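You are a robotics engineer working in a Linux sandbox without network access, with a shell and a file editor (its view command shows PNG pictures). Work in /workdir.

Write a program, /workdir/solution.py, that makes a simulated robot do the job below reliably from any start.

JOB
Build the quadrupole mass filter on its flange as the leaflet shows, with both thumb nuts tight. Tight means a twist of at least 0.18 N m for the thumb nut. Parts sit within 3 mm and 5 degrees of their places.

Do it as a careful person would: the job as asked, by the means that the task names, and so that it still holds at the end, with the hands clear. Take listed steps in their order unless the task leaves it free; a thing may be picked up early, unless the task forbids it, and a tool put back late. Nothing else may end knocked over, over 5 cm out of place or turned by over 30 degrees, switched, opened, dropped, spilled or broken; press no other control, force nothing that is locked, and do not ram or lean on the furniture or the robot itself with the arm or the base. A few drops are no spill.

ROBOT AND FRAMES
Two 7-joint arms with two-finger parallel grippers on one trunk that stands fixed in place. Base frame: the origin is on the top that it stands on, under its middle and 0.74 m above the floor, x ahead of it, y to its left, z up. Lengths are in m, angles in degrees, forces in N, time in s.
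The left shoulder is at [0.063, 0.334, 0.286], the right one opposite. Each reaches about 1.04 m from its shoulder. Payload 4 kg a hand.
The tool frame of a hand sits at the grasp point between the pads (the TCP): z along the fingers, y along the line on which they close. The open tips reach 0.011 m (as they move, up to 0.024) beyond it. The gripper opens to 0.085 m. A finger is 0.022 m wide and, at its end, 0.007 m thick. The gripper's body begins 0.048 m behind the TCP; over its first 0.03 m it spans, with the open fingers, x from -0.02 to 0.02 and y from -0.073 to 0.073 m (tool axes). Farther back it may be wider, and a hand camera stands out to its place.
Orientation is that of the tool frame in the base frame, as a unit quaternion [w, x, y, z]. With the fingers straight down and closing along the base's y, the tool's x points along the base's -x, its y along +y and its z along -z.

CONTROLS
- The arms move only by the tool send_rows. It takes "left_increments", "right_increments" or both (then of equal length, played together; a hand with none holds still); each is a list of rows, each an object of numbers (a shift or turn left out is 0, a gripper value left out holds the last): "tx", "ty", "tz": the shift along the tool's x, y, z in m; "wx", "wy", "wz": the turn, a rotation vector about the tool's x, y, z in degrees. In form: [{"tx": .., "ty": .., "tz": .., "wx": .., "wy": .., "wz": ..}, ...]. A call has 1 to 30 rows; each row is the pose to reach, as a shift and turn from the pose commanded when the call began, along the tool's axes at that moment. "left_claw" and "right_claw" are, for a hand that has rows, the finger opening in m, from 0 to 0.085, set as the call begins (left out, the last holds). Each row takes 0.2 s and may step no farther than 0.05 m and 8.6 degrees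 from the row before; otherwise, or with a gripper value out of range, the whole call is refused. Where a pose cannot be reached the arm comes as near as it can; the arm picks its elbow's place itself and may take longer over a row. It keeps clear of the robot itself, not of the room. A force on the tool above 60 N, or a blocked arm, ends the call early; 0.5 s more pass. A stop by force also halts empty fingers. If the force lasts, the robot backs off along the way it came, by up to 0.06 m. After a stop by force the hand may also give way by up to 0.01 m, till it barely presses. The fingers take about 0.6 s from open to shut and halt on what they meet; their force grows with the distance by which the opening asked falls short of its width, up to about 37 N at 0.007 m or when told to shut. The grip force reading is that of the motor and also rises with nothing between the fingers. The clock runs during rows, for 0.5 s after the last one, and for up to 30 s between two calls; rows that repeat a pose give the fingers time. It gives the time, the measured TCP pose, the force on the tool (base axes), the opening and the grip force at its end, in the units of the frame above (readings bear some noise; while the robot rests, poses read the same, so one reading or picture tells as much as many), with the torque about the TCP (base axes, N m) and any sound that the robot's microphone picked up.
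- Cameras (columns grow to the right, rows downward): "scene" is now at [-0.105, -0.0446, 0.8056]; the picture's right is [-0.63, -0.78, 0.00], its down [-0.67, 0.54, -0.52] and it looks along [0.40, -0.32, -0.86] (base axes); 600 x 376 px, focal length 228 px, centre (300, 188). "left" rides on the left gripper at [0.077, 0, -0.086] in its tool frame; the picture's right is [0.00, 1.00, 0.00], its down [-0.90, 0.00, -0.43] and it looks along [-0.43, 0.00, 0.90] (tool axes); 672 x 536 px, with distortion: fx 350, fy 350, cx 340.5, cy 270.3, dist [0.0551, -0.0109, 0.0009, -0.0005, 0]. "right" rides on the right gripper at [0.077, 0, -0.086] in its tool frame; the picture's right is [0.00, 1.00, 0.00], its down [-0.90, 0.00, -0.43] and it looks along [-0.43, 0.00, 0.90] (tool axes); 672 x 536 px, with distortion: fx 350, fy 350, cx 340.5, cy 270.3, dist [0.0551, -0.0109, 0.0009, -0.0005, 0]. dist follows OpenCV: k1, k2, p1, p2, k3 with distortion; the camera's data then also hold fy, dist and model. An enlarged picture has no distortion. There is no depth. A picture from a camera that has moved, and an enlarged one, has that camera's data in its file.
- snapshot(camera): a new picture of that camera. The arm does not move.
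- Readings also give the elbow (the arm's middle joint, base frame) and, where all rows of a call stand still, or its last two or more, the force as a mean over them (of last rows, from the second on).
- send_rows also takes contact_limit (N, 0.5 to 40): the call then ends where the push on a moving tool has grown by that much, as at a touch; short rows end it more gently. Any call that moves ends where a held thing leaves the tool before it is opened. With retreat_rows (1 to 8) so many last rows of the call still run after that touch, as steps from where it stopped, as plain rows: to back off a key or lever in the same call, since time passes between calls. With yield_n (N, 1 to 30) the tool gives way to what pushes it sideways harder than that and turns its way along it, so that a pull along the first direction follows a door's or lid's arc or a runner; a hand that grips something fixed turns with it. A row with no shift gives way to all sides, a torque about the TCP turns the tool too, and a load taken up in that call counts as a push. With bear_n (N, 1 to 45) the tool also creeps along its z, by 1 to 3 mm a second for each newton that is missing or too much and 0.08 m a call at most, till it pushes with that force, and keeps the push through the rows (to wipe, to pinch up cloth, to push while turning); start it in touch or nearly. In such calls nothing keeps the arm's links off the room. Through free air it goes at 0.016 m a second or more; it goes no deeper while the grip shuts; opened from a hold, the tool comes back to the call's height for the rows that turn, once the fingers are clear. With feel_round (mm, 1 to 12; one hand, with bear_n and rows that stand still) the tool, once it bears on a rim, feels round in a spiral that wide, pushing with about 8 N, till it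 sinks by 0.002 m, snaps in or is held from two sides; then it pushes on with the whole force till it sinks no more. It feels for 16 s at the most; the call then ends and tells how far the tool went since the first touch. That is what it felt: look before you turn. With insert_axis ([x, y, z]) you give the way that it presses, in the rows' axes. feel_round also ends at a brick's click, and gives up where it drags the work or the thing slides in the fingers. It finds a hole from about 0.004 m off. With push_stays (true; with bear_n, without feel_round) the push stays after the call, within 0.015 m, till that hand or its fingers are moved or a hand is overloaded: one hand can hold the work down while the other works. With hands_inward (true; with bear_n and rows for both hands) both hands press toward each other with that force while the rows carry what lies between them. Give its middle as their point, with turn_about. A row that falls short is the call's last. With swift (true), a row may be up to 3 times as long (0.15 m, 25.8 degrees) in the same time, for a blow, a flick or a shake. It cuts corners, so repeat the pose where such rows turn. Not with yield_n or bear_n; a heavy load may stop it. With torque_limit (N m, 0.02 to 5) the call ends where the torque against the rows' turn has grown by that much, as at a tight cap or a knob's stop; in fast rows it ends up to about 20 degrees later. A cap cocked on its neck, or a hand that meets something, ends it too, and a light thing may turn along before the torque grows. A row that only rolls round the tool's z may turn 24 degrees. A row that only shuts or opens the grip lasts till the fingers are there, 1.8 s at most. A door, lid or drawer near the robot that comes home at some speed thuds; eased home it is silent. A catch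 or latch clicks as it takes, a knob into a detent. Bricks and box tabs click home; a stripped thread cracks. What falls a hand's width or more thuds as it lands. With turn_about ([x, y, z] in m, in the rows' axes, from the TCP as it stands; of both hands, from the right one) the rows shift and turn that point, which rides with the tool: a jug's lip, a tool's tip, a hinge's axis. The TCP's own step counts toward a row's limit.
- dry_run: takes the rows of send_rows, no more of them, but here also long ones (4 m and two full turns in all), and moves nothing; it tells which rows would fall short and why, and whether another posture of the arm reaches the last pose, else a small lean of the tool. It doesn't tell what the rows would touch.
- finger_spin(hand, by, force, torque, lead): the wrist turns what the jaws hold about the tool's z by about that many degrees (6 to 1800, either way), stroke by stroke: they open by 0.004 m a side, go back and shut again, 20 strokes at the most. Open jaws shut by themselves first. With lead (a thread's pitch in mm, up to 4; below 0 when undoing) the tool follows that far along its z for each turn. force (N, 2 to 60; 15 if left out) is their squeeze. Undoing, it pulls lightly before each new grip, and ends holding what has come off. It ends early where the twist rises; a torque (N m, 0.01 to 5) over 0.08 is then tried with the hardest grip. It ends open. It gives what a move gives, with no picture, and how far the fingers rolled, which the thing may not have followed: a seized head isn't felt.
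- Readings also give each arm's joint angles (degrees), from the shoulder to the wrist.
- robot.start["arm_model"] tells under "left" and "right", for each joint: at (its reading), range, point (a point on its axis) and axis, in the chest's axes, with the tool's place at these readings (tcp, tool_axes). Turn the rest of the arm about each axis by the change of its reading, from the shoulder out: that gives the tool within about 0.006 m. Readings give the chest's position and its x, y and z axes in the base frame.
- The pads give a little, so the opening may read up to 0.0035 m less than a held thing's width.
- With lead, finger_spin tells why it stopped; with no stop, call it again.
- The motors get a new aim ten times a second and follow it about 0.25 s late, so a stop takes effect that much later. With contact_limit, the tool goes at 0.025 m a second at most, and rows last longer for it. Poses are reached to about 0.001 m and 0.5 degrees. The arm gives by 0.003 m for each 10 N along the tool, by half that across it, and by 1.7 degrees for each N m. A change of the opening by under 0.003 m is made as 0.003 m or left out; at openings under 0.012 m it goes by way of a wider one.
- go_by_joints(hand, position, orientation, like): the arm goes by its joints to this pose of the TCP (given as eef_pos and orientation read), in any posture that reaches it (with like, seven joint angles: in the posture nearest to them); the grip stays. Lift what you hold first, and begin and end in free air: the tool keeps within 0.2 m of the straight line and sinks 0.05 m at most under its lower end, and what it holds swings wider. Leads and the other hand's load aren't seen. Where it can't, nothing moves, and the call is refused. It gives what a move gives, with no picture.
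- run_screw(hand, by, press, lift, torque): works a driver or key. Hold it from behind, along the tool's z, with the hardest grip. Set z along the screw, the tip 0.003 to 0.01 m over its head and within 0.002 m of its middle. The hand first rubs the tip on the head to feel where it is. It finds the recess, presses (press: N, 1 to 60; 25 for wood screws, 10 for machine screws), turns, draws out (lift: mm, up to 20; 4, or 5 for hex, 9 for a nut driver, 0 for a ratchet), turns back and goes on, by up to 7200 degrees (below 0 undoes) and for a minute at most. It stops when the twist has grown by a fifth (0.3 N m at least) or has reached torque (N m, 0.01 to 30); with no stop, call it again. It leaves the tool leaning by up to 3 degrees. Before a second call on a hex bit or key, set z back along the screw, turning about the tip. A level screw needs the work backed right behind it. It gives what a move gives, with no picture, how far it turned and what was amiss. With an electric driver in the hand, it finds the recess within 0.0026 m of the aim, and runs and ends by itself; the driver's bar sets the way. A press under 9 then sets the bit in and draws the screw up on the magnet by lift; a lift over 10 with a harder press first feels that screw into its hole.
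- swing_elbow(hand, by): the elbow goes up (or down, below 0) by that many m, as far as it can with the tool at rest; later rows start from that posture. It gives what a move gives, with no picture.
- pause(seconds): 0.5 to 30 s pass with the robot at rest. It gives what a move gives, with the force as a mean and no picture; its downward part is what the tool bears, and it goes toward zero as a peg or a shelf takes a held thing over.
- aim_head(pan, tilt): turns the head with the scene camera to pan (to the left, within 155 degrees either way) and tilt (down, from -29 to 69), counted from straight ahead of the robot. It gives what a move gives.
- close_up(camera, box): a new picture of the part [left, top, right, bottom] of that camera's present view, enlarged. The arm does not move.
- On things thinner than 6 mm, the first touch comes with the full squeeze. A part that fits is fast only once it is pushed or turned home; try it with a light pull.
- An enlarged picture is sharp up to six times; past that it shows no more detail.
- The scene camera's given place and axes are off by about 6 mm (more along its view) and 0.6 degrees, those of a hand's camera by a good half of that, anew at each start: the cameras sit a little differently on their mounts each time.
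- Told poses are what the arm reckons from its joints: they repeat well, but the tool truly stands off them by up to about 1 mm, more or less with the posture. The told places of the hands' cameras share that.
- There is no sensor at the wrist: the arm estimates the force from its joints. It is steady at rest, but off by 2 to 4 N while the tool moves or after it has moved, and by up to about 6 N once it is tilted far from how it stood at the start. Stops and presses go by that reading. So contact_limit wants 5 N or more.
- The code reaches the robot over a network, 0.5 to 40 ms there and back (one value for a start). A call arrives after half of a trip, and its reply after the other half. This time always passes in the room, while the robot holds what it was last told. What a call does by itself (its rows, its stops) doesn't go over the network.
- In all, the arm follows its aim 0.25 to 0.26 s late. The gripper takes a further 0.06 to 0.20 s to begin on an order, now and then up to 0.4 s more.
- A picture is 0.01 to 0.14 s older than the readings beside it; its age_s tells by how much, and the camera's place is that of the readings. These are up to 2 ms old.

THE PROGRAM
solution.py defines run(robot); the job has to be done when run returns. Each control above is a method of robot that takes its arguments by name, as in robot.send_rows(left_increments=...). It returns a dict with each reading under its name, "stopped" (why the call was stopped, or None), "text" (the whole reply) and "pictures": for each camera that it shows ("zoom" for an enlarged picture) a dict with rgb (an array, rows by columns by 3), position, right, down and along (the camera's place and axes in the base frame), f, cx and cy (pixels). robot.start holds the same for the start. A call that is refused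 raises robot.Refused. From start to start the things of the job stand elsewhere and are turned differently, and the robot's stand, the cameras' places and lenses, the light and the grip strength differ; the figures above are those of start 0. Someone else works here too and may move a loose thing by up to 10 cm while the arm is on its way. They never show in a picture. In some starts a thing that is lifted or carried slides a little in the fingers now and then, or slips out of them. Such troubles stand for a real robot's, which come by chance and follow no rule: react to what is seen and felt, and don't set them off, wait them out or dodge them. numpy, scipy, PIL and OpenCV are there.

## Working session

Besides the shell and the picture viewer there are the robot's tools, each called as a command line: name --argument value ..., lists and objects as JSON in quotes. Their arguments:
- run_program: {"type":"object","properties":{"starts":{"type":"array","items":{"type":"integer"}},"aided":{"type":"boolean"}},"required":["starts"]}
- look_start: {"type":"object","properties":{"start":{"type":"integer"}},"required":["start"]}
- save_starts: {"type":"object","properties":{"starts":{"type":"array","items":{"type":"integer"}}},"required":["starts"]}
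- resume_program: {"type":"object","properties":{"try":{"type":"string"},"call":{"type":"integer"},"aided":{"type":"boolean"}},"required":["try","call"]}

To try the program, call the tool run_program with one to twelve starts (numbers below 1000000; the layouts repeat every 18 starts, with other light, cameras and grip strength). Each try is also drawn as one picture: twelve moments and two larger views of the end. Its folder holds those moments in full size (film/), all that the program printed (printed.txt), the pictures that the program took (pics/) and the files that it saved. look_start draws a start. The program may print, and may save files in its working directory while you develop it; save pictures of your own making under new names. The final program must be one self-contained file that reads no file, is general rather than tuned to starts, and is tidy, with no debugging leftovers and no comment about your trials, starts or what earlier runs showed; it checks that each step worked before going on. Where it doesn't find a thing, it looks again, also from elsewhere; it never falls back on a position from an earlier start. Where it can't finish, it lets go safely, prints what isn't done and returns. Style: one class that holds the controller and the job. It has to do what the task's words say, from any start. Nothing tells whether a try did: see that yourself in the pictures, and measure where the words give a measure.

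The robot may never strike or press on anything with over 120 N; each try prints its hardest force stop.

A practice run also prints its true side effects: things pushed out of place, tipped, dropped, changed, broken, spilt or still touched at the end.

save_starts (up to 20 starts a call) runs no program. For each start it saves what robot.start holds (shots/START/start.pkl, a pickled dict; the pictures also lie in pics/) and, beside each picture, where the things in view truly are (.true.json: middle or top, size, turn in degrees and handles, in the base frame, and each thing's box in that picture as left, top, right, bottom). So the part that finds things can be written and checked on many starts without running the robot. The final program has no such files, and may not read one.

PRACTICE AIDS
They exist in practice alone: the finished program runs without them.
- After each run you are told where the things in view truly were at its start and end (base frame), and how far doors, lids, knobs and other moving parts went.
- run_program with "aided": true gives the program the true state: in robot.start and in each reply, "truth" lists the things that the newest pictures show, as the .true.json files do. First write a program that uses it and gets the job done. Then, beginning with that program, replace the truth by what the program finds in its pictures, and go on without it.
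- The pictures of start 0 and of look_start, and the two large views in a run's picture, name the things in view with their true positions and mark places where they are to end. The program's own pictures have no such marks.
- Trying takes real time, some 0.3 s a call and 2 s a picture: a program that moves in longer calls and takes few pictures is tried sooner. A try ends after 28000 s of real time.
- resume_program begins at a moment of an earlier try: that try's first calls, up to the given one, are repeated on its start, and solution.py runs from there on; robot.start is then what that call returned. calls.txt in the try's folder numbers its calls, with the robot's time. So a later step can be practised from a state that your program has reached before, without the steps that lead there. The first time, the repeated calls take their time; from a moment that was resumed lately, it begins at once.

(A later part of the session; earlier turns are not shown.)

```bash
cd /workdir && cat dev/p2_motion.py dev/p3_look.py
```

```text
    # ---- Moving ----

    def tool(self, hand):
        w, x, y, z = self.now[hand + "_orientation"]
        return frame(self.now[hand + "_eef_pos"], Rotation.from_quat([x, y, z, w]).as_matrix())

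    def rows(self, hand, poses):
        moves = [inv(self.aim[hand]) @ pose for pose in poses]
        numbers = [np.r_[move[:3, 3], np.degrees(rotation_vector(move[:3, :3]))].tolist() for move in moves]
        return {hand + "_increments": [dict(zip(("tx", "ty", "tz", "wx", "wy", "wz"), row)) for row in numbers]}

    def play(self, hand, poses, opening=None, **options):
        """Runs through the poses and tells whether the hand got to the last."""
        if opening is not None:
            options[hand + "_claw"] = float(opening)
        for first in range(0, len(poses), 20):
            chunk = poses[first:first + 20]
            self.now = self.robot.send_rows(**self.rows(hand, chunk), **options)
            asked, reached = chunk[-1], self.tool(hand)
            error = inv(asked) @ reached
            off, askew = norm(error[:3, 3]), rotation_vector(error[:3, :3])
            missed = bool(self.now["stopped"]) or off > 4 * MM or norm(askew) > 0.05
            drift = frame(0.4 * error[:3, 3], rotation(0.4 * askew))
            self.aim[hand] = reached if missed or off > 1.5 * MM else asked @ drift
            self.check_hold(hand)
            if missed:
                return False
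        return True

    def let_go(self):
        """Opens the fingers on the held part, and gives the place where it left them."""
        held, self.held = self.held, None
        self.released.append(middle_of(held.kind, self.tool(held.hand) @ held.pose))
        self.move(held.hand, self.aim[held.hand], opening=PARTS[held.kind].width + 7 * MM)
        return self.released[-1]

    def check_hold(self, hand):
        """If the held part is gone, the fingers open at once, lest they catch on something."""
        if self.held and self.now[hand + "_gripper_width"] < PARTS[self.held.kind].width - 4.5 * MM:
            kind = self.held.kind
            self.astray[kind] = self.let_go()
            raise RuntimeError(f"the {kind} slipped out of the fingers")

    @staticmethod
    def roll(hand, pose):
        """About how far the last joint stands from its middle."""
        upright = rotation(swing(pose[:3, 2], -UP)) @ pose[:3, :3]
        return wrap(azimuth(SHOULDER[hand] - carry(pose, -HAND_LENGTH * UP)) - azimuth(-upright[:, 0]))

    def strain(self, hand, pose):
        """A cost that grows toward the arm's limits and is infinite beyond them."""
        wrist = carry(pose, -HAND_LENGTH * UP)
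        span, out = norm(wrist - SHOULDER[hand]), unit(wrist - SHOULDER[hand])
        roll = abs(self.roll(hand, pose))
        if not 0.255 < span < 0.728 or roll > 140:
            return np.inf
        along = (span ** 2 + FOREARM ** 2 - UPPER_ARM ** 2) / (2 * span)
        forearm = along * out - np.sqrt(FOREARM ** 2 - along ** 2) * unit(UP - out * out[2])
        bend = angle(forearm, pose[:3, 2])
        from_other = min(norm((carry(pose, -back * UP) - SHOULDER[OTHER[hand]])[:2]) for back in (0.05, 0.15, 0.3))
        if bend > 114 or from_other < 0.1:
            return np.inf
        excess = np.array([(span - 0.67) * 25, (0.3 - span) * 15, (bend - 100) / 15, (0.14 - from_other) * 50])
        return np.maximum(excess, 0).sum() + 0.4 * (roll / 140) ** 2

    def line(self, hand, start, goal, step):
        """Poses from one to another, rolled the way that keeps the last joint in its range."""
        tip = swing(start[:3, 2], goal[:3, 2])
        twist = azimuth(((rotation(tip) @ start[:3, :3]).T @ goal[:3, :3])[:, 0])
        twist += 360 * round((self.roll(hand, goal) - self.roll(hand, start) - twist) / 360)
        degrees = np.degrees(norm(tip)) + abs(twist)
        number = int(max(distance(start, goal) / step, degrees / min(8, 600 * step))) + 1
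        return [frame(start[:3, 3] + f * (goal[:3, 3] - start[:3, 3]),
                      rotation(f * tip) @ start[:3, :3] @ turn("z", f * twist))
                for f in np.arange(1, number + 1) / number]

    def path(self, hand, stops, step):
        legs = zip([self.aim[hand]] + stops, stops)
        return [pose for start, goal in legs if not np.allclose(start, goal)
                for pose in self.line(hand, start, goal, step) + [goal]] or stops[-1:]

    def move(self, hand, goal, step=0.02, **options):
        return self.play(hand, self.path(hand, [goal], step), **options)

    def in_reach(self, hand, stops):
        poses = self.path(hand, stops, 0.05)
        poses = poses[::-(len(poses) // 28 + 1)][::-1]
        return "every row is in reach" in self.robot.dry_run(**self.rows(hand, poses))

    def route(self, hand, goal, then=()):
        """The stops of a way to the goal that keeps clear of all known things, or None."""
        start, opening = self.aim[hand], self.now[hand + "_gripper_width"]
        own, others = hand_solids(opening, opening), self.obstacles()
        if self.held:
            own = np.vstack([own, placed(SOLIDS[self.held.kind], self.held.pose)])
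        at_ends = gaps([start, goal], own, others)

        def clear(stops):
            poses = self.path(hand, stops, 0.01)
            from_ends = np.array([[norm((pose - end)[:2, 3]) for end in (start, goal)] for pose in poses])
            wanted = np.minimum((at_ends + 0.25 * np.maximum(from_ends - 0.02, 0)[..., None]).min(1), 0.02)
            return np.all(gaps(poses, own, others) > wanted - 2 * MM)

        def via(pose, aside, level):
            away = unit((pose[:3, 3] - SHOULDER[OTHER[hand]]) * (1, 1, 0) + (0.1, 0, 0))
            return shifted(pose, aside * away + UP * max(0, level - pose[2, 3]))

        top = max(start[2, 3], goal[2, 3])
        for leave, arrive in ((0, 0), (0.1, 0), (0, 0.1)):
            for level in (0, top, top + 0.04, top + 0.09, top + 0.15):
                stops = [via(start, leave, 0), via(start, leave, level),
                         via(goal, arrive, level), via(goal, arrive, 0), goal]
                if clear(stops):
                    if self.in_reach(hand, stops + list(then)):
                        return stops
                    break
        return None

    def travel(self, hand, goal, then=(), opening=None):
        """Goes to the goal if there is a way, and if the poses that are to follow are in reach."""
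        self.park(OTHER[hand])
        stops = self.route(hand, goal, then)
        if stops is None:
            return False
        self.parked.discard(hand)
        self.play(hand, self.path(hand, stops, 0.045), opening)
        if self.now["stopped"] or not alike(self.tool(hand), goal, 10 * MM):
            raise RuntimeError(f"the {hand} arm was held up on its way")
        return True

    def unwind(self, hand):
        """Rolls the free hand back from the end of its last joint's range."""
        model = self.robot.start["arm_model"][hand]
        way = np.sign(np.dot(model["axis"][6], np.array(model["tool_axes"])[:, 2]))
        joint = way * self.now[hand + "_joint angles"][6]
        back = np.arange(8, abs(joint) - 82, 8) * -np.sign(joint)
        self.play(hand, [self.aim[hand] @ frame(axes=turn("z", degrees)) for degrees in back])

    def park(self, hand):
        """Takes an arm up and out of the way, with its elbow up."""
        if hand in self.parked:
            return
        place = np.array([0.3, 0.2, 0.36] if hand == "left" else [0.42, -0.55, 0.36])
        goal = frame(place, down(azimuth(SHOULDER[hand] - place)))
        self.move(hand, shifted(self.aim[hand], UP * max(0, 0.26 - self.aim[hand][2, 3])), 0.045)
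        self.unwind(hand)
        if min(self.now[hand + "_joint angles"][1::2]) < 0 or not self.move(hand, goal, 0.045):
            orientation = np.roll(Rotation.from_matrix(goal[:3, :3]).as_quat(), 1).tolist()
            self.now = self.robot.go_by_joints(hand=hand, position=place.tolist(), orientation=orientation,
                                               like=[0, 20, 0, 90, 0, 75, 0])
            self.aim[hand] = self.tool(hand)
        if distance(self.tool(hand), goal) > 0.05:
            raise RuntimeError(f"the {hand} arm did not get out of the way")
        self.parked.add(hand)

    # ---- Looking ----

    def seated_solids(self, flange):
        return np.vstack([NOTHING] + [placed(SOLIDS[s.kind], flange @ frame(s.seat)) for s in self.seated])

    def fixtures(self):
        """The solids of the flange with its parts, and of the boards."""
        return np.vstack([placed(SOLIDS["flange"], self.flange), self.seated_solids(self.flange)]
                         + [placed(SOLIDS[name], pose) for name, pose in self.boards.items()])

    def obstacles(self, without=None):
        loose = [placed(SOLIDS[one.kind], one.pose) for one in self.loose if one is not without]
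        return np.vstack([TABLE, self.leaflet, self.fixtures()] + loose)

    def look(self, hand, points, margin, hidden=NOTHING):
        """An enlarged picture from a hand's camera that shows some points, with a margin round them."""
        tool, lens, opening = self.tool(hand), self.lenses[hand], self.now[hand + "_gripper_width"]
        view = SimpleNamespace(pose=tool @ lens.pose @ self.mounts[hand], f=lens.f, centre=lens.centre)
        points, size = np.reshape(points, (-1, 3)), np.array(lens.rgb.shape[1::-1])
        at = self.project(view, points)
        reach = np.ptp(at, axis=0) / 2 + margin * lens.f / carry(inv(view.pose), points)[:, 2].mean()
        reach = size * np.clip(max(reach / size), 0.085, 0.5)
        middle = np.clip((at.min(0) + at.max(0)) / 2, reach, size - reach)
        box = np.r_[middle - reach, middle + reach].astype(int).tolist()
        shot = self.robot.close_up(camera=hand, box=box)["pictures"]["zoom"]
        fingers = placed(hand_solids(opening, opening)[:7], tool)
        return self.prepared(shot, self.mounts[hand], np.vstack([fingers, hidden]))

    def watch(self, point, away, views, hands=SHOULDER, worth=None):
        """Brings a camera before a point and gives its hand, or None.

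        Each view is a bearing from the arm's side, a tilt from the vertical and a roll. The best comes first,
        unless a function tells the worth of each place for the camera.
        """
        options = []
        for hand, (rank, (bearing, tilt, roll)) in product(hands, enumerate(views)):
            toward = azimuth(SHOULDER[hand] - point)
            sight = turn("z", toward + bearing) @ turn("y", tilt) @ turn("z", -bearing)
            eye, axes = point + away * sight[:, 2], sight @ down(-roll, 10)
            goal = frame(eye - axes @ self.lenses[hand].pose[:3, 3], axes)
            cost = self.strain(hand, goal) + 0.8 * (hand in self.parked) + (-worth(eye) if worth else 0.3 * rank)
            options.append((cost, hand, goal))
        for cost, hand, goal in sorted(options, key=lambda option: option[0]):
            clear = gaps([goal], hand_solids(0, 0.06), self.obstacles()).min() > 5 * MM
            if cost < np.inf and clear and self.travel(hand, goal):
                return hand
        return None

    def overview(self):
        """Enlarged pictures of the table from the head."""
        view, pictures = self.prepared(self.robot.snapshot(camera="scene")["pictures"]["scene"]), []
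        size = np.array(view.rgb.shape[1::-1])
        for x, y in product((0.08, 0.42, 0.76), (-0.34, 0.0)):
            at = self.project(view, np.array(list(product((x - 0.18, x + 0.18), (y - 0.18, y + 0.18), [0]))))
            low, high = np.clip([at.min(0), at.max(0)], 0, size).astype(int).tolist()
            if min(np.subtract(high, low)) > 20:
                pictures.append(self.prepared(self.robot.close_up(camera="scene", box=low + high)["pictures"]["zoom"]))
        return pictures

    def find_leaflet(self):
        """Finds the leaflet where it stands before the robot, for the hands to keep clear of it."""
        self.robot.aim_head(pan=0, tilt=42)
        picture = self.prepared(self.robot.snapshot(camera="scene")["pictures"]["scene"])
        places, guesses = np.mgrid[0.3:1.0:0.008, -0.15:0.3:0.008, 0:1].reshape(3, -1, 1).transpose(1, 2, 0), []
        for yaw in range(-40, 41, 2):
            points, along = self.visible_edges(EDGES["leaflet"][::2], frame(axes=turn("z", yaw)), 10 * UP)
            ways = self.project(picture, places + points + along * MM) - self.project(picture, places + points)
            score = self.agreement(picture, places + points, self.double_angle(ways))
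            guesses.append((score.max(), frame(places[score.argmax(), 0], turn("z", yaw))))
        fits = [self.fit([picture], EDGES["leaflet"], guess, (5, 5, 3), (0.4, 0.4, 1))
                for _, guess in sorted(guesses, key=lambda guess: -guess[0])[:6]]
        best = max(fits, key=lambda fit: fit.merit)
        if best.support > 0.4:
            self.leaflet = placed(SOLIDS["leaflet"], best.pose)

    def spot(self, pictures, name, middle, reach, most):
        """Fits of the flange's face or of a board, the best first."""
        level, pixel, yaws = (16, 1.5, range(0, 45, 5)) if name == "flange" else (8, 3, range(-180, 180, 3))
        fits = []
        for guess in self.search(pictures, EDGES[name], np.eye(4), middle, reach, most, level * MM, pixel * MM, yaws):
            picture = min(pictures, key=lambda p: norm(self.project(p, guess[:3, 3]) - np.array(p.rgb.shape[1::-1]) / 2))
            fits.append(self.fit([picture], EDGES[name], guess, (2, 2, 2), (0.3, 0.3, 2)))
        return sorted(fits, key=lambda fit: -fit.merit)

    def fit_flange(self, picture, guess, with_parts=False, slack=1):
        """Fits what shows of the flange and its studs and, if asked, of the parts on it."""
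        groups = [FLANGE] + [EDGES[s.kind] + np.r_[s.seat / MM, np.zeros(10)] for s in self.seated if with_parts]
        level = frame(guess[:3, 3] * (1, 1, 0), turn("z", azimuth(guess[:3, 0])))
        return self.fit([picture], np.vstack(groups), level, (1.5, 1.5, 0.4 * slack), (0.07 * slack, 0.07 * slack, 1.5),
                        screens=self.seated_solids(level))

    def find_flange(self, picture, slack=1):
        """Finds the flange and the way its studs lie, anywhere in a picture."""
        fits = []
        for face in self.spot([picture], "flange", self.flange[:3, 3], 0.2, 3)[:1]:
            for degrees in range(0, 360, 45):
                fit = self.fit_flange(picture, face.pose @ frame(axes=turn("z", degrees)), True, slack)
                fit.merit -= 0.0002 * angle(fit.pose[:3, 0], self.flange[:3, 0])
                fits.append(fit)
        best = max(fits, key=lambda fit: fit.merit, default=None)
        if best and best.support > 0.45:
            self.flange = best.pose
            return True
        return False

    def measure_flange(self, hand):
        """Renews the flange's pose; False if it has to be looked at again."""
        hidden = placed(SOLIDS[self.held.kind], self.tool(hand) @ self.held.pose) if self.held else NOTHING
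< truncated lines 265-338 >
...        dict(level=floor + 1.5 * half, band=0.6 * half, pixel=half / 9, yaws=yaws))

    def suited(self, picture, kind, pose):
        """The picture as it best shows a part in about that pose, with the model that goes with it.

        For a part that may lie anywhere, the edges of all that is fixed are struck out.
        """
        picture = SimpleNamespace(**vars(picture), model=EDGES[kind])
        if kind in self.astray:
            things = [(FLANGE, self.flange)] + [(EDGES[name], place) for name, place in self.boards.items()]
            things += [(EDGES[s.kind], self.flange @ frame(s.seat)) for s in self.seated]
            clear = (picture.margin > 0).astype(np.uint8)
            for edges, place in things:
                edges = self.uncovered(edges, place, picture, self.seated_solids(self.flange))
                points, along = self.visible_edges(edges, place, picture.pose[:3, 3])
                strokes = self.project(picture, np.stack([points - 3 * MM * along, points + 3 * MM * along], axis=1))
                cv2.polylines(clear, list(strokes.round().astype(np.int32)), False, 0)
            picture.margin = cv2.distanceTransform(clear, cv2.DIST_L2, 3)
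        if kind == "rod" and abs(pose[2, 2]) < 0.7:
            picture = self.golden(picture)
            picture.model = EDGES["rod outline"]
        return picture

    def fit_lying(self, pictures, kind, pose):
        """The rough pose of a part on its side, which may lean on something or lie on top of it."""
        def fit(guess, shift, twist, ways):
            return self.fit(pictures, pictures[0].model, guess, (*shift, PARTS[kind].height / MM / 12), (5, twist, 0.01),
                            (ways, guess[:3, :3]), middle_of(kind, guess), self.fixtures())

        middle, way = middle_of(kind, pose), unit(pose[:3, 2] * (1, 1, 0))
        level, sight = np.cross(way, UP), unit(pictures[0].pose[:3, 3] - middle)
        flat = frame(middle, np.column_stack([np.cross(level, way), level, way])) @ frame(-PARTS[kind].height / 2 * UP)
        flat = self.grounded(pictures[0], kind, flat, 0.05)
        fits = [fit(flat, (0.5, 1.5), 0.5, flat[:3, :3])]
        fits[0].merit += 0.06
        for tip, lift in product((-25, 0, 25), (0.006, 0.022)):
            guess = self.nudged(flat, middle_of(kind, flat), np.r_[lift * sight, np.radians(tip) * level])
            fits.append(fit(guess, (8, 2), 9, np.column_stack([sight, level, way])))
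        return max(fits, key=lambda one: one.merit).pose

    def fit_part(self, pictures, kind, pose, shift, twist, unsure=False):
        """Fits what shows of a part; its distance from the first camera is the least certain.

        If its pose is unsure, it may be upside down, lie crosswise or lean, though a plate is likeliest to lie flat.
        """
        model, edges, upright, screens = PARTS[kind], pictures[0].model, abs(pose[2, 2]) > 0.7, self.fixtures()
        shifts, twists = (shift, shift, 2.5 * shift), (twist, twist, 0.01 if model.round else 4)
        fits, ways = [], [pose]
        if unsure and not model.either_way:
            ways.append(flipped(kind, pose))
        if unsure and kind == "spacer" and not upright:
            ways.append(self.nudged(pose, middle_of(kind, pose), np.r_[0, 0, 0, np.pi / 2 * UP]))
        for way in ways:
            if unsure and not upright:
                way = self.fit_lying(pictures, kind, way)
            pivot = middle_of(kind, way) + upright * np.sign(way[2, 2]) * way[:3, 2] * model.height / 2
            sight = rotation(swing(UP, pictures[0].pose[:3, 3] - pivot))
            fits.append(self.fit(pictures, edges, way, shifts, twists, (sight, way[:3, :3]), pivot, screens))
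            if model.round:
                fits[-1].pose = self.grounded(pictures[0], kind, fits[-1].pose, (5 if len(pictures) == 1 else 2) * MM)
            elif kind in self.astray:
                flat = self.nudged(way, pivot, np.r_[0, 0, 0, swing(way[:3, 2], way[2, 2] * UP)])
                flat = self.grounded(pictures[0], kind, flat, 20 * MM)
                fits.append(self.fit(pictures, edges, flat, (shift, shift, 0.3), (0.2, 0.2, 4), screens=screens))
                fits[-1].evidence *= 1.15
                for tip in (-40, 40) if unsure and max(fit.support for fit in fits) < 0.7 else ():
                    leaning = self.nudged(flat, pivot, np.r_[12 * MM * sight[:, 2], np.radians(tip) * flat[:3, 0]])
                    fits.append(self.fit(pictures, edges, leaning, (3.5, 3.5, 6), (10, 6, 4), (sight, leaning[:3, :3]),
                                         screens=screens))
        best = max(fits, key=lambda fit: fit.evidence)
        sunk = max(0, -gaps([best.pose], np.array(SOLIDS[kind]), TABLE[None]).min())
        sight = middle_of(kind, best.pose) - pictures[0].pose[:3, 3]
        best.pose = shifted(best.pose, sight * sunk / sight[2])
        return best

    def sightings(self, picture, kind, middle, reach):
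        """The fits of all that looks like a part of a kind."""
        model, astray = PARTS[kind], kind in self.astray
        for rest, how in self.rests(kind, middle):
            shown = self.suited(picture, kind, rest)
            shift, twist, least = (1.2, 1.5, 0.42 if rest[2, 2] > 0.7 else 0.36) if model.round else (2, 10, 0.55)
            guesses = [self.grounded(picture, kind, guess, 10 * MM * (astray and model.round))
                       for guess in self.search([shown], shown.model, rest, middle, reach, 200 if astray else 40, **how)
                       if self.has_colour(picture, kind, guess) and abs(self.drop(kind, guess)) < 40 * MM]
            for guess in guesses[:self.left(kind) + (6 if astray else 3)]:
                fit = self.fit_part([shown], kind, guess, shift, twist, astray)
                if fit.support > least and self.has_colour(picture, kind, fit.pose):
                    yield SimpleNamespace(kind=kind, first_look=picture, looks=[], **vars(fit))

    def find_parts(self, picture, kinds, middle, reach):
        """The parts of these kinds that show in a picture; where two fits overlap, the better founded one."""
        found = [one for kind in kinds for one in self.sightings(picture, kind, middle, reach)]
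        kept, taken = [], np.vstack([TABLE, placed(SOLIDS["flange"][0], self.flange), self.seated_solids(self.flange)])
        for one in sorted(found, key=lambda one: -one.evidence):
            free = gaps([one.pose], np.array(SOLIDS[one.kind]), taken).min() > -8 * MM
            if free and sum(other.kind == one.kind for other in kept) < self.left(one.kind) and not any(
                    self.overlays(picture, one, other) for other in kept):
                kept.append(one)
                taken = np.vstack([taken, placed(SOLIDS[one.kind], one.pose)])
        return kept

    def overlays(self, picture, one, other):
        """Whether a part's highest face shows just where another part does."""
        eye, top = picture.pose[:3, 3], max((pose[:3, 3] for pose in (one.pose, flipped(one.kind, one.pose))),
                                            key=lambda point: point[2])
        return not self.in_sight(top[None] + 0.2 * unit(top - eye), eye, placed(SOLIDS[other.kind], other.pose))[0]

    def left(self, kind):
        """How many parts of a kind are still to be put in."""
        return sum(s.kind == kind for s in STEPS[len(self.seated):])

    def known(self, kind):
        return [one for one in self.loose if one.kind == kind]

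    def forget(self, one):
        """Strikes a loose part from what is known, along with any earlier sighting of it."""
        middle = middle_of(one.kind, one.pose)
        self.loose = [other for other in self.loose
                      if other.kind != one.kind or norm(middle_of(other.kind, other.pose) - middle) > 10 * MM]

    def survey(self, place, kinds, attempt):
        """Looks at a place from above, and renews what is known of the boards and parts there.

        A part that no longer shows is kept in mind until all of its kind have been seen elsewhere.
        """
        place, roll = np.r_[place[:2], 0.03], (0, 60, -60, 110, -110)[attempt % 5]
        hand = self.watch(place, 0.33, [(0, tilt, roll) for tilt in (5, -8, 18, 30, -20)])
        if hand is None:
            return
        picture = self.look(hand, place, 0.135, self.leaflet)
        for name in {PARTS[kind].board for kind in kinds}:
            for fit in self.spot([picture], name, place, 0.25, 3)[:1]:
                if fit.support > 0.5:
                    self.boards[name] = fit.pose
        found = self.find_parts(picture, [kind for kind in kinds if self.left(kind)], place, 0.18)
        for one in found:
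            self.forget(one)
        unseen, self.loose = self.loose, self.loose + found
        for one in unseen:
            if norm((one.pose[:3, 3] - place)[:2]) < 0.15 and len(self.known(one.kind)) > self.left(one.kind):
                self.forget(one)

    def doubtful(self, kind):
        """Those parts of a kind that has gone astray that one look from above does not place for sure."""
        def plain(one):
            upright = one.pose[2, 2] > (0.9 if PARTS[kind].round else 0.999)
            return upright and PARTS[kind].either_way and abs(self.drop(kind, one.pose)) < 1.5 * MM

        return [one for one in self.known(kind) if kind in self.astray and not one.looks and not plain(one)]

    def examine(self, one):
        """Looks at a part from a second side; it is forgotten unless both looks show it."""
        kind, middle, screens = one.kind, middle_of(one.kind, one.pose), self.obstacles(one)[1:]
        points, first = carry(one.pose, EDGES[kind][::4, :3] * MM), unit(one.first_look.pose[:3, 3] - middle)
        length = one.pose[:3, 2] * PARTS[kind].round * norm(one.pose[:2, 2])

        def worth(eye):
            apart = unit(eye - middle) - first
            return 12 * self.in_sight(points, eye, screens).mean() * min(norm(apart - length * (apart @ length)), 0.4)

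        hand = self.watch(middle, 0.25, [(bearing, 25, 0) for bearing in range(0, 360, 30)], worth=worth)
        if hand:
            pictures = one.first_look, self.look(hand, outline(kind, one.pose), 25 * MM)
            looks = [self.suited(picture, kind, one.pose) for picture in pictures]
            self.forget(one)
            one = SimpleNamespace(kind=kind, looks=looks, **vars(self.fit_part(looks, kind, one.pose, 2, 8, unsure=True)))
            if one.support > 0.44:
                self.forget(one)
                self.loose.append(one)

    def locate(self, kind, attempt):
        """Finds the loose parts of a kind: where one was lost, on their board, or anywhere on the table.

        With each second attempt it looks at one more place before it settles for what it has seen.
        Parts that have fallen over are given alone, since they may be in the way of the others.
        """
        board = PARTS[kind].board
        kinds = [other for other in PARTS if PARTS[other].board == board]
        places = [self.astray[kind]] if kind in self.astray else []
        places += [self.boards[board][:3, 3]] if board in self.boards else self.leads[board]
        raster = np.array([(x, y, 0) for x, y in product(np.arange(0.06, 0.9, 0.16), (-0.32, -0.15, 0.02))
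                           if np.hypot(x, y) > 0.1])
        places += sorted(raster, key=lambda place: norm(place - (places or [self.flange[:3, 3]])[0]))
        for number, place in enumerate(places):
            if number == 1:
                self.astray.setdefault(kind, places[0])
            self.survey(place, kinds, attempt)
            for middle in [middle_of(kind, one.pose) for one in self.doubtful(kind)[:1]]:
                if norm((middle - place)[:2]) > 0.07:
                    self.survey(middle, kinds, attempt)
            for one in self.doubtful(kind)[::-1]:
                self.examine(one)
            known = self.known(kind)
            if known and number >= attempt // 2:
                known = [one for one in known if one.pose[2, 2] < 0.9] or known
                if number:
                    self.astray[kind] = max(known, key=lambda one: one.merit).pose[:3, 3]
                return known
        raise RuntimeError(f"no {kind} is to be seen")

    def check_grip(self, hand):
        """Sees how the held part lies between the fingers, and renews what is known of it."""
        kind, tool, screens = self.held.kind, self.tool(hand), self.seated_solids(self.flange)
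        pose, pivot = tool @ self.held.pose, carry(tool, (fingertip(PARTS[kind].width) - 5 * MM) * UP)

        def fit(guess, slide, swivel):
            return self.fit([picture], EDGES[kind], guess, (slide, 0.3 + slide / 15, slide),
                            (min(swivel, 1.5), swivel, min(swivel, 1.5)), (tool[:3, :3], tool[:3, :3]), pivot, screens)

        picture = self.look(hand, outline(kind, pose), 10 * MM)
        best, far = fit(pose, 0.6, 0.5), fit(pose, 3, 5)
        if far.merit > best.merit + 0.02:
            best = max(far, fit(far.pose, 1, 0.8), key=lambda fit: fit.merit)
        if best.support < 0.55:
            picture = self.look(hand, outline(kind, pose), 35 * MM)
            guesses = [self.nudged(pose, pivot, np.r_[0, 0, 0, np.radians(degrees) * tool[:3, 1]])
                       for degrees in range(-40, 41, 8)]
            far = max((fit(fit(guess, 6, 4).pose, 1, 0.8) for guess in guesses), key=lambda fit: fit.merit)
            if far.support > best.support + 0.12:
                best = far
        if best.support < 0.35:
            raise RuntimeError(f"the {kind} cannot be made out between the fingers")
        self.held.pose = inv(tool) @ best.pose

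    def inspect(self, step):
        """The pose of a part on its stud or in its hole, at whatever height; None if it is not there."""
        twist = 0.3 if PARTS[step.kind].round else 1.0
        upper = EDGES[step.kind][EDGES[step.kind][:, 2] > PARTS[step.kind].height / MM - 20]
        for attempt in range(3):
            hand = self.watch(carry(self.flange, 0.09 * UP), 0.23, FLANGE_VIEWS[2 * attempt:])
            if not (hand and self.measure_flange(hand)):
                continue
            poses = [self.flange @ frame(np.r_[step.seat[:2], height])
                     for height in np.arange(step.seat[2], step.entry + 3 * MM, 3 * MM)]
            picture = self.look(hand, [outline(step.kind, pose) for pose in (poses[0], poses[-1])], 5 * MM)
            fits = []
            for pose in poses:
                fits.append(self.fit([picture], upper, pose, (0.8, 0.8, 1.2), (twist, twist, twist / 2),
                                     screens=self.seated_solids(self.flange)))
                if fits[-1].support > 0.7:
                    break
            best = max(fits, key=lambda fit: fit.merit)
            if best.support > (0.38 if self.has_colour(picture, step.kind, best.pose) else 0.55):
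                return best.pose
        return None
```

```bash
cd /workdir && cat dev/p4_hand.py
```

```text
    # ---- Taking and putting ----

    @staticmethod
    def grips(kind):
        """Ways to hold a part: a cost, and the tool's pose in the part's frame.

        The lean of a long part is hard to make out if the camera sees it from its end.
        """
        model = PARTS[kind]
        rim = (4 if kind == "nut" else 2) * MM
        axis = np.outer(np.arange(rim, model.height - rim + 0.1 * MM, 0.5 * MM), UP)
        offsets = (0, 2, -2, 4.5, -4.5, 7, -7) if model.round else (0, 12, -12, 33, -33)
        leans = (0, 12, -12, 24, -24, 36, -36, 48, -48) + (60, -60, 72, -72, 90) * model.round
        for lean, offset, (rank, depth) in product(leans, offsets, enumerate(model.depths)):
            axes, tip = down(0, lean), np.array([offset * MM, 0, model.height - depth])
            cost = 0.4 * rank + abs(lean) / (30 if lean > 0 else 16) + abs(offset) / (3 if model.round else 25)
            if model.round:
                x, _, z = ((axis - tip) @ axes).T
                bite = 0.5 * np.sum((np.abs(x) < 10 * MM) & (z < -MM))
                cost += 6 / min(bite, 8) + 3 * (model.long and 20 < lean < 55) if bite > 3 else np.inf
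            if cost < np.inf and (depth > 0 or depth + 11 * MM * abs(axes[0, 2]) > 5.5 * MM):
                yield cost, frame(tip - axes[:, 2] * fingertip(model.width), axes)

    @staticmethod
    def spins(kind):
        return [frame(axes=turn("z", degrees)) for degrees in range(0, 360, 15 if PARTS[kind].round else 180)]

    @staticmethod
    def above(tool, height):
        """The tool drawn back upward, in the plane between its fingers."""
        return shifted(tool, height * unit(UP - tool[:3, 1] * tool[2, 1]))

    def placings(self, hand, step, grip):
        """Ways to bring a part so held to its seat, the best first: a cost, its spin, and how high it is let go."""
        model, options, others = PARTS[step.kind], [], self.obstacles()
        own = hand_solids(model.width, model.width + 7 * MM)
        lowest = (THREAD_START - 3 * MM if step.kind == "nut" else step.seat[2] + MM)
        heights = lowest + np.array([0, 2, 4, 7, 10, 13, 16, 20, 24, 28, 34, 42, 52, 65, 80, 100, 130]) * MM
        heights = np.r_[heights[heights < step.entry], step.entry + 10 * MM]
        for spin in self.spins(step.kind):
            tools = [self.flange @ frame(np.r_[step.seat[:2], height]) @ spin @ grip for height in heights]
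            strain = max(self.strain(hand, tools[0]), self.strain(hand, tools[-1]))
            if strain < np.inf:
                gap = np.minimum.accumulate(gaps(tools, own, others).min(1)[::-1])[::-1]
                costs = np.where((gap > MM) & (heights <= step.latest), strain + (heights - lowest) / 0.04, np.inf)
                costs += 1.5 * np.exp(-gap / (2 * MM))
                options.append((costs.min(), spin, heights[costs.argmin()]))
        return sorted((option for option in options if option[0] < np.inf), key=lambda option: option[0])

    def attitudes(self, kind, grip):
        """Ways to put a part so held on the table: a cost, and its pose over the origin.

        It may stand, lie on its side, or lean so far toward its underside that it tips onto it.
        """
        model, own = PARTS[kind], hand_solids(PARTS[kind].width, PARTS[kind].width + 7 * MM)
        for tilt in (0,) + (90, -90) * model.round + (35, -35, 55, -55) * (not model.either_way):
            rest = frame(axes=turn("y", tilt)) @ frame(-model.height / 2 * UP)
            sunk = gaps([rest], np.array(SOLIDS[kind]), TABLE[None]).min()
            fall = max(0, sunk - gaps([rest @ grip], own, TABLE[None]).min())
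            lean = angle((rest @ grip)[:3, 2], -UP)
            if lean < 80 and fall < 15 * MM:
                yield abs(tilt) / 25 + (lean / 50) ** 2 + 150 * fall, shifted(rest, (fall - sunk) * UP)

    def grasps(self, parts, step, detour):
        """Ways to take one of the parts, the best first.

        With a direct grasp the part can go into its seat; with any other it has to be set down first, at the
        cost of a detour. Each way is worked out only when it is the cheapest left: first its hand, then its opening.
        """
        model, queue, known, order = PARTS[step.kind], [], {}, count()

        def offer(cost, **details):
            if cost < np.inf:
                heappush(queue, (cost, next(order), SimpleNamespace(**details)))

        def onward(hand, hold):
            if (hand, id(hold)) not in known:
                seats = self.placings(hand, step, hold) if angle(hold[:3, 2], -UP) < (75 if model.long else 50) else []
                known[hand, id(hold)] = [min((option[0] for option in options), default=np.inf)
                                         for options in (seats, self.attitudes(step.kind, hold))]
            return known[hand, id(hold)]

        same, over = np.eye(4), flipped(step.kind, np.eye(4))
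        for one, (cost, hold) in product(parts, self.grips(step.kind)):
            lever = abs(carry(hold, fingertip(model.width) * UP)[2] - model.height / 2) * norm(one.pose[:2, 2])
            for end in (same, over):
                if (one.pose @ end)[2, 2] > -0.6:
                    offer(cost + 60 * lever - one.merit, part=one, end=end if model.either_way else same,
                          hold=hold if model.either_way else end @ hold)
        while queue:
            cost, _, grasp = heappop(queue)
            if hasattr(grasp, "opening"):
                yield grasp
            elif hasattr(grasp, "hand"):
                tools = [self.above(grasp.part.pose @ grasp.grip, height * MM) for height in (0, 7, 16, 30, 50)]
                for play, extra in ((12 * MM, 0), (6 * MM, 0.7), (3.5 * MM, 2.5)):
                    gap = gaps(tools, hand_solids(model.width, model.width + play), self.obstacles(grasp.part)).min(0)
                    if gap.min() > 0 and self.strain(grasp.hand, tools[-1]) < np.inf:
                        seat, table = onward(grasp.hand, grasp.hold)
                        direct = seat < np.inf
                        extra += 1.5 * np.exp(-gap / (2 * MM)).sum() + (seat if direct else table + detour)
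                        offer(cost + extra, opening=model.width + play, direct=direct, **vars(grasp))
            else:
                for spin, hand in product(self.spins(step.kind), SHOULDER):
                    grip = grasp.end @ spin @ grasp.hold
                    tool = grasp.part.pose @ grip
                    if tool[2, 2] < -0.55:
                        extra = self.strain(hand, tool) + 0.5 * (hand in self.parked) + 2 * abs(tool[2, 1])
                        offer(cost + extra, hand=hand, grip=grip, **vars(grasp))

    def approach(self, parts, step, detour):
        """Brings a hand over one of the parts and gives the grasp, once a close look agrees with it.

        Gives None if there is no way to take any of them.
        """
        model, refused = PARTS[step.kind], list(self.missed)
        for _ in range(6):
            for grasp in self.grasps(parts, step, detour):
                one, tool = grasp.part, grasp.part.pose @ grasp.grip
                if len(refused) < 100 and not any(alike(tool, other, 8 * MM) for other in refused):
                    if self.travel(grasp.hand, self.above(tool, 50 * MM), [tool], grasp.opening):
                        break
                    refused.append(tool)
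            else:
                return None
            picture = self.look(grasp.hand, outline(one.kind, one.pose), (10 if one.pose[2, 2] > 0.99 else 22) * MM)
            looks = [self.suited(picture, one.kind, one.pose)] + one.looks
            fit = self.fit_part(looks, one.kind, one.pose, 1.5, 2 if model.round else 4)
            if fit.support > 0.48:
                one.pose = fit.pose
            elif not one.looks:
                parts = [other for other in parts if other is not one]
                self.forget(one)
                if not parts:
                    raise RuntimeError(f"the {step.kind} is not where it was seen")
                continue
            if alike(one.pose @ grasp.grip, tool, 2.5 * MM):
                return grasp
            parts = [one]
        raise RuntimeError(f"the looks at the {step.kind} do not agree")

    def sweep(self, one, axes, way):
        """The tool's poses as its shut fingers come down behind a part and push it along a way; None without room."""
        fingers, body, others = hand_solids(0, 0), placed(SOLIDS[one.kind], one.pose), self.obstacles(one)
        ahead, backs = unit(way), np.arange(0.09, -0.01, -0.003)
        for depth in np.array([45, 28, 12, 7, 4, 2, 0.7, -2, -6]) * MM:
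            tip = middle_of(one.kind, one.pose) + (11 * MM * norm(axes[:2, 2]) - depth) * UP
            tool = frame(tip - fingertip(0) * axes[:, 2], axes)
            if gaps([tool], fingers, TABLE[None]).min() < 0.5 * MM:
                continue
            met = gaps([shifted(tool, -back * ahead) for back in backs], fingers, body).min(1) < -1.2 * MM
            behind = shifted(tool, -(backs[met.argmax()] + 9 * MM) * ahead)
            descent = [shifted(behind, height * UP) for height in (0.04, 0.025, 0.01, 0)]
            stops = descent + [shifted(behind, share * (way + 8 * MM * ahead)) for share in np.linspace(0.1, 1, 10)]
            if met.any() and gaps(descent, fingers, body).min() > MM and gaps(stops, fingers, others).min() > 0.5 * MM:
                return stops
        return None

    def push(self, one):
        """Pushes a part to where there is more room; one that is hemmed in just so far that it rests in another way."""
        middle, others, options = middle_of(one.kind, one.pose), self.obstacles(one)[1:], []
        for bearing, length in product(range(0, 360, 10), (0.025, 0.05, 0.09)):
            way = length * turn("z", bearing)[:, 0]
            slid = [shifted(one.pose, share * way + 2 * MM * UP) for share in np.linspace(0.1, 1, 7)]
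            jam = max(0, -gaps(slid, np.array(SOLIDS[one.kind]), others).min())
            if jam < 4 * MM or length < 0.05:
                room = gaps([frame(middle + way)], solid(-10, 150, radius=120)[None], others).min()
                aside = max(abs((middle + way - self.flange[:3, 3])[1] + 0.02) - 0.07, 0)
                cost = 60 * aside - 40 * room + 400 * jam + 4 * (length < 0.05) + 2 * self.dice.random()
                for hand, quarter, lean in product(SHOULDER, range(0, 360, 90), (0, 15, 35)):
                    axes = down(bearing + quarter, lean)
                    options.append((cost + self.strain(hand, frame(middle, axes)) + lean / 25, hand, axes, way))
        for cost, hand, axes, way in sorted(options, key=lambda option: option[0])[:600]:
            stops = cost < np.inf and self.sweep(one, axes, way)
            if stops and self.travel(hand, stops[0], stops[1:], opening=0):
                self.move(hand, stops[3], 0.004, contact_limit=8)
                self.move(hand, shifted(self.aim[hand], (stops[-1] - stops[3])[:3, 3]), 0.005, contact_limit=12)
                self.move(hand, shifted(self.aim[hand], -5 * MM * unit(way)))
                self.rise(hand)
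                self.forget(one)
                self.astray[one.kind] = middle + way
                return
        raise RuntimeError(f"there is no way to take the {one.kind}")

    def take(self, grasp):
        """Goes down to a part and shuts the fingers on it; where a thin one leaves them little, they brush what is under it."""
        hand, one, model = grasp.hand, grasp.part, PARTS[grasp.part.kind]
        shallow = model.height < 5 * MM and abs(carry(grasp.hold, fingertip(model.width) * UP)[2] - 1.5 * MM) < 2 * MM
        tool = shifted(one.pose @ grasp.grip, -1.8 * MM * shallow * UP)
        self.missed.append(tool)
        self.move(hand, self.above(tool, 25 * MM))
        self.move(hand, tool, 0.005, contact_limit=8)
        if distance(self.tool(hand), tool) > 2.5 * MM:
            raise RuntimeError(f"the fingers met something on their way to the {one.kind}")
        self.move(hand, self.aim[hand], opening=0 if model.round else model.width - 12 * MM)
        self.forget(one)
        if abs(self.now[hand + "_gripper_width"] - model.width) > 2.5 * MM:
            self.move(hand, self.aim[hand], opening=grasp.opening)
            raise RuntimeError(f"the fingers did not shut on the {one.kind}")
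        self.held, self.missed = SimpleNamespace(kind=one.kind, hand=hand, pose=inv(grasp.hold)), []

    def carry_to_flange(self, step):
        """Takes the held part to where the camera sees the flange past it, and measures the flange."""
        hand, model = self.held.hand, PARTS[step.kind]
        own = np.vstack([hand_solids(model.width, model.width)[:7], placed(SOLIDS[step.kind], self.held.pose)])
        for attempt in range(3):
            options, points = [], carry(self.flange, EDGES["flange"][:, :3] * MM)
            for cost, spin, _ in self.placings(hand, step, inv(self.held.pose))[:3]:
                for x, y in product(np.arange(-0.12, 0.13, 0.04), repeat=2):
                    tool = shifted(self.seat_pose(step, spin, 0.18), (x, y, 0.02 * attempt))
                    camera = SimpleNamespace(**{**vars(self.lenses[hand]), "pose": tool @ self.lenses[hand].pose})
                    shown = np.all(np.abs(self.project(camera, points) / camera.centre - 1) < 0.9, axis=1)
                    shown &= self.in_sight(points, camera.pose[:3, 3],
                                           np.vstack([placed(own, tool), self.seated_solids(self.flange)]))
                    way = distance(self.aim[hand], tool) + np.hypot(x, 2 * y)
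                    if shown.mean() > 0.4:
                        options.append((cost + self.strain(hand, tool) - 6 * min(shown.mean(), 0.85) + 4 * way, tool))
            options = [tool for cost, tool in sorted(options, key=lambda option: option[0])[:8] if cost < np.inf]
            there = attempt < 2 and any(self.travel(hand, tool) for tool in options)
            there = there or self.watch(carry(self.flange, 0.06 * UP), 0.36, FLANGE_VIEWS[attempt:], [hand])
            if there and self.measure_flange(hand):
                return
        raise RuntimeError(f"the {step.kind} cannot be brought to the flange")

    def seat_pose(self, step, spin, height, aside=(0, 0)):
        """The tool's pose with the held part over its seat."""
        return self.flange @ frame(np.r_[step.seat[:2] + aside, height]) @ spin @ inv(self.held.pose)

    def held_height(self):
        """How high over the table the held part's underside is; of a plate, at the higher of its holes."""
        pose = inv(self.flange) @ self.tool(self.held.hand) @ self.held.pose
        return pose[2, 3] + abs(pose[2, 0]) * (0 if PARTS[self.held.kind].round else 34 * MM)

    def in_line(self, step):
        """Whether the held part is so near the axis of its seat that to steer it there forces nothing."""
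        pose = inv(self.flange) @ self.tool(self.held.hand) @ self.held.pose
        return norm((pose[:3, 3] - step.seat)[:2]) < 7 * MM and angle(pose[:3, 2], UP) < 15

    def ease_past(self, step, spin, edge, attempt):
        """Lowers the held part past an edge at some height, and tells whether it got past.

        Later attempts aim a little aside. Where the part is caught, it goes on in a small helix.
        """
        def ring(radius, phase):
            return radius * np.array([np.cos(phase), np.sin(phase)])

        if not self.in_line(step):
            return False
        hand, aside = self.held.hand, ring(min(attempt, 1.5) * 0.5 * MM, 2.4 * attempt)
        spin = spin @ frame(axes=turn("z", (0, 0, 0.6, -0.6)[attempt % 4]))
        self.move(hand, self.seat_pose(step, spin, edge + 3 * MM, aside), 3 * MM, contact_limit=10)
        below = self.seat_pose(step, spin, edge - 6 * MM, aside)
        if not self.move(hand, below, 1.5 * MM, contact_limit=6):
            heights = self.held_height() - 0.2 * MM * np.arange(14)
            self.play(hand, [self.seat_pose(step, spin, height, aside + ring(1.1 * MM, 1.1 * i))
                             for i, height in enumerate(heights)] + [self.seat_pose(step, spin, heights[-1], aside)])
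            self.move(hand, below, 1.5 * MM, contact_limit=6)
        self.check_grip(hand)
        return self.in_line(step) and self.held_height() < edge - 3.5 * MM

    def enter(self, step):
        """Starts the held part onto the studs or into its hole; gives its spin and how high it is to be let go."""
        hand = self.held.hand
        for attempt in range(4):
            for _ in range(3):
                for _, spin, release in self.placings(hand, step, inv(self.held.pose))[:8]:
                    hover = self.seat_pose(step, spin, step.entry + 10 * MM)
                    if self.travel(hand, hover, [self.seat_pose(step, spin, release)]):
                        break
                else:
                    raise RuntimeError(f"the {step.kind} cannot go into its seat as it is held")
                self.check_grip(hand)
                if distance(self.seat_pose(step, spin, step.entry + 10 * MM), hover) < 2 * MM:
                    break
            if self.ease_past(step, spin, step.entry, attempt):
                return spin, release
            self.move(hand, shifted(self.aim[hand], 18 * MM * UP), 0.005)
            self.carry_to_flange(step)
        raise RuntimeError(f"the {step.kind} does not go in")

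    def lower(self, step, spin, release):
        """Slides the held part down its guide, lets it go and draws the hand clear."""
        hand = self.held.hand
        if step.entry > STUD_STEP > release - MM and self.held_height() > STUD_STEP - 3 * MM:
            attempts = 8 if step.latest < STUD_STEP else 1
            any(self.ease_past(step, spin, STUD_STEP, attempt) for attempt in range(attempts))
        if release < self.held_height() - MM and self.in_line(step):
            self.move(hand, self.seat_pose(step, spin, release), 0.004, contact_limit=8)
        self.let_go()
        self.rise(hand)

    def rise(self, hand):
        """Draws a hand straight up: until it and what it holds are over the studs if it is near them, else a little."""
        tool = self.aim[hand]
        lowest = outline(self.held.kind, tool @ self.held.pose)[:, 2].min() if self.held else tool[2, 3] - 0.03
        near = norm((tool - self.flange)[:2, 3]) < 0.12
        self.move(hand, shifted(tool, UP * max(0.03, near * (0.17 - lowest))))

    def free_spots(self):
        """Poses on the table for the held part, the best first."""
        hand, kind, grip = self.held.hand, self.held.kind, inv(self.held.pose)
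        width, others, options = PARTS[kind].width, self.obstacles()[1:], []
        own = np.vstack([hand_solids(width, width + 7 * MM), placed(SOLIDS[kind], self.held.pose)])
        spots = [frame(self.flange[:3, 3] * (1, 1, 0) + (x, y, 0))
                 for x, y in product(np.arange(-0.18, 0.19, 0.03), np.arange(-0.12, 0.04, 0.03))]
        crowding = -gaps(spots, solid(0, 100, radius=50)[None], others).min(1) / 0.02 + self.dice.random(len(spots))
        for (cost, rest), i, yaw in product(self.attitudes(kind, grip), np.argsort(crowding)[:12], range(0, 360, 30)):
            pose = spots[i] @ frame(axes=turn("z", yaw)) @ rest
            cost += crowding[i] + self.strain(hand, pose @ grip)
            if cost < np.inf and gaps([pose @ grip], own, others).min() > 8 * MM:
                options.append((cost, pose))
        return [pose for _, pose in sorted(options, key=lambda option: option[0])]

    def set_down(self):
        """Puts the held part on a free spot of the table, from where it can be taken anew."""
        with suppress(RuntimeError):
            self.check_grip(self.held.hand)
        hand, kind, grip = self.held.hand, self.held.kind, inv(self.held.pose)
        for pose in self.free_spots()[:60]:
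            if self.travel(hand, shifted(pose @ grip, 30 * MM * UP), [pose @ grip]):
                self.move(hand, shifted(pose @ grip, -2 * MM * UP), 0.004, contact_limit=6)
                break
        else:
            self.move(hand, shifted(self.aim[hand], -self.aim[hand][2, 3] * UP), 0.004, contact_limit=6)
        self.astray[kind] = self.let_go()
        self.released.pop()
        self.rise(hand)
```

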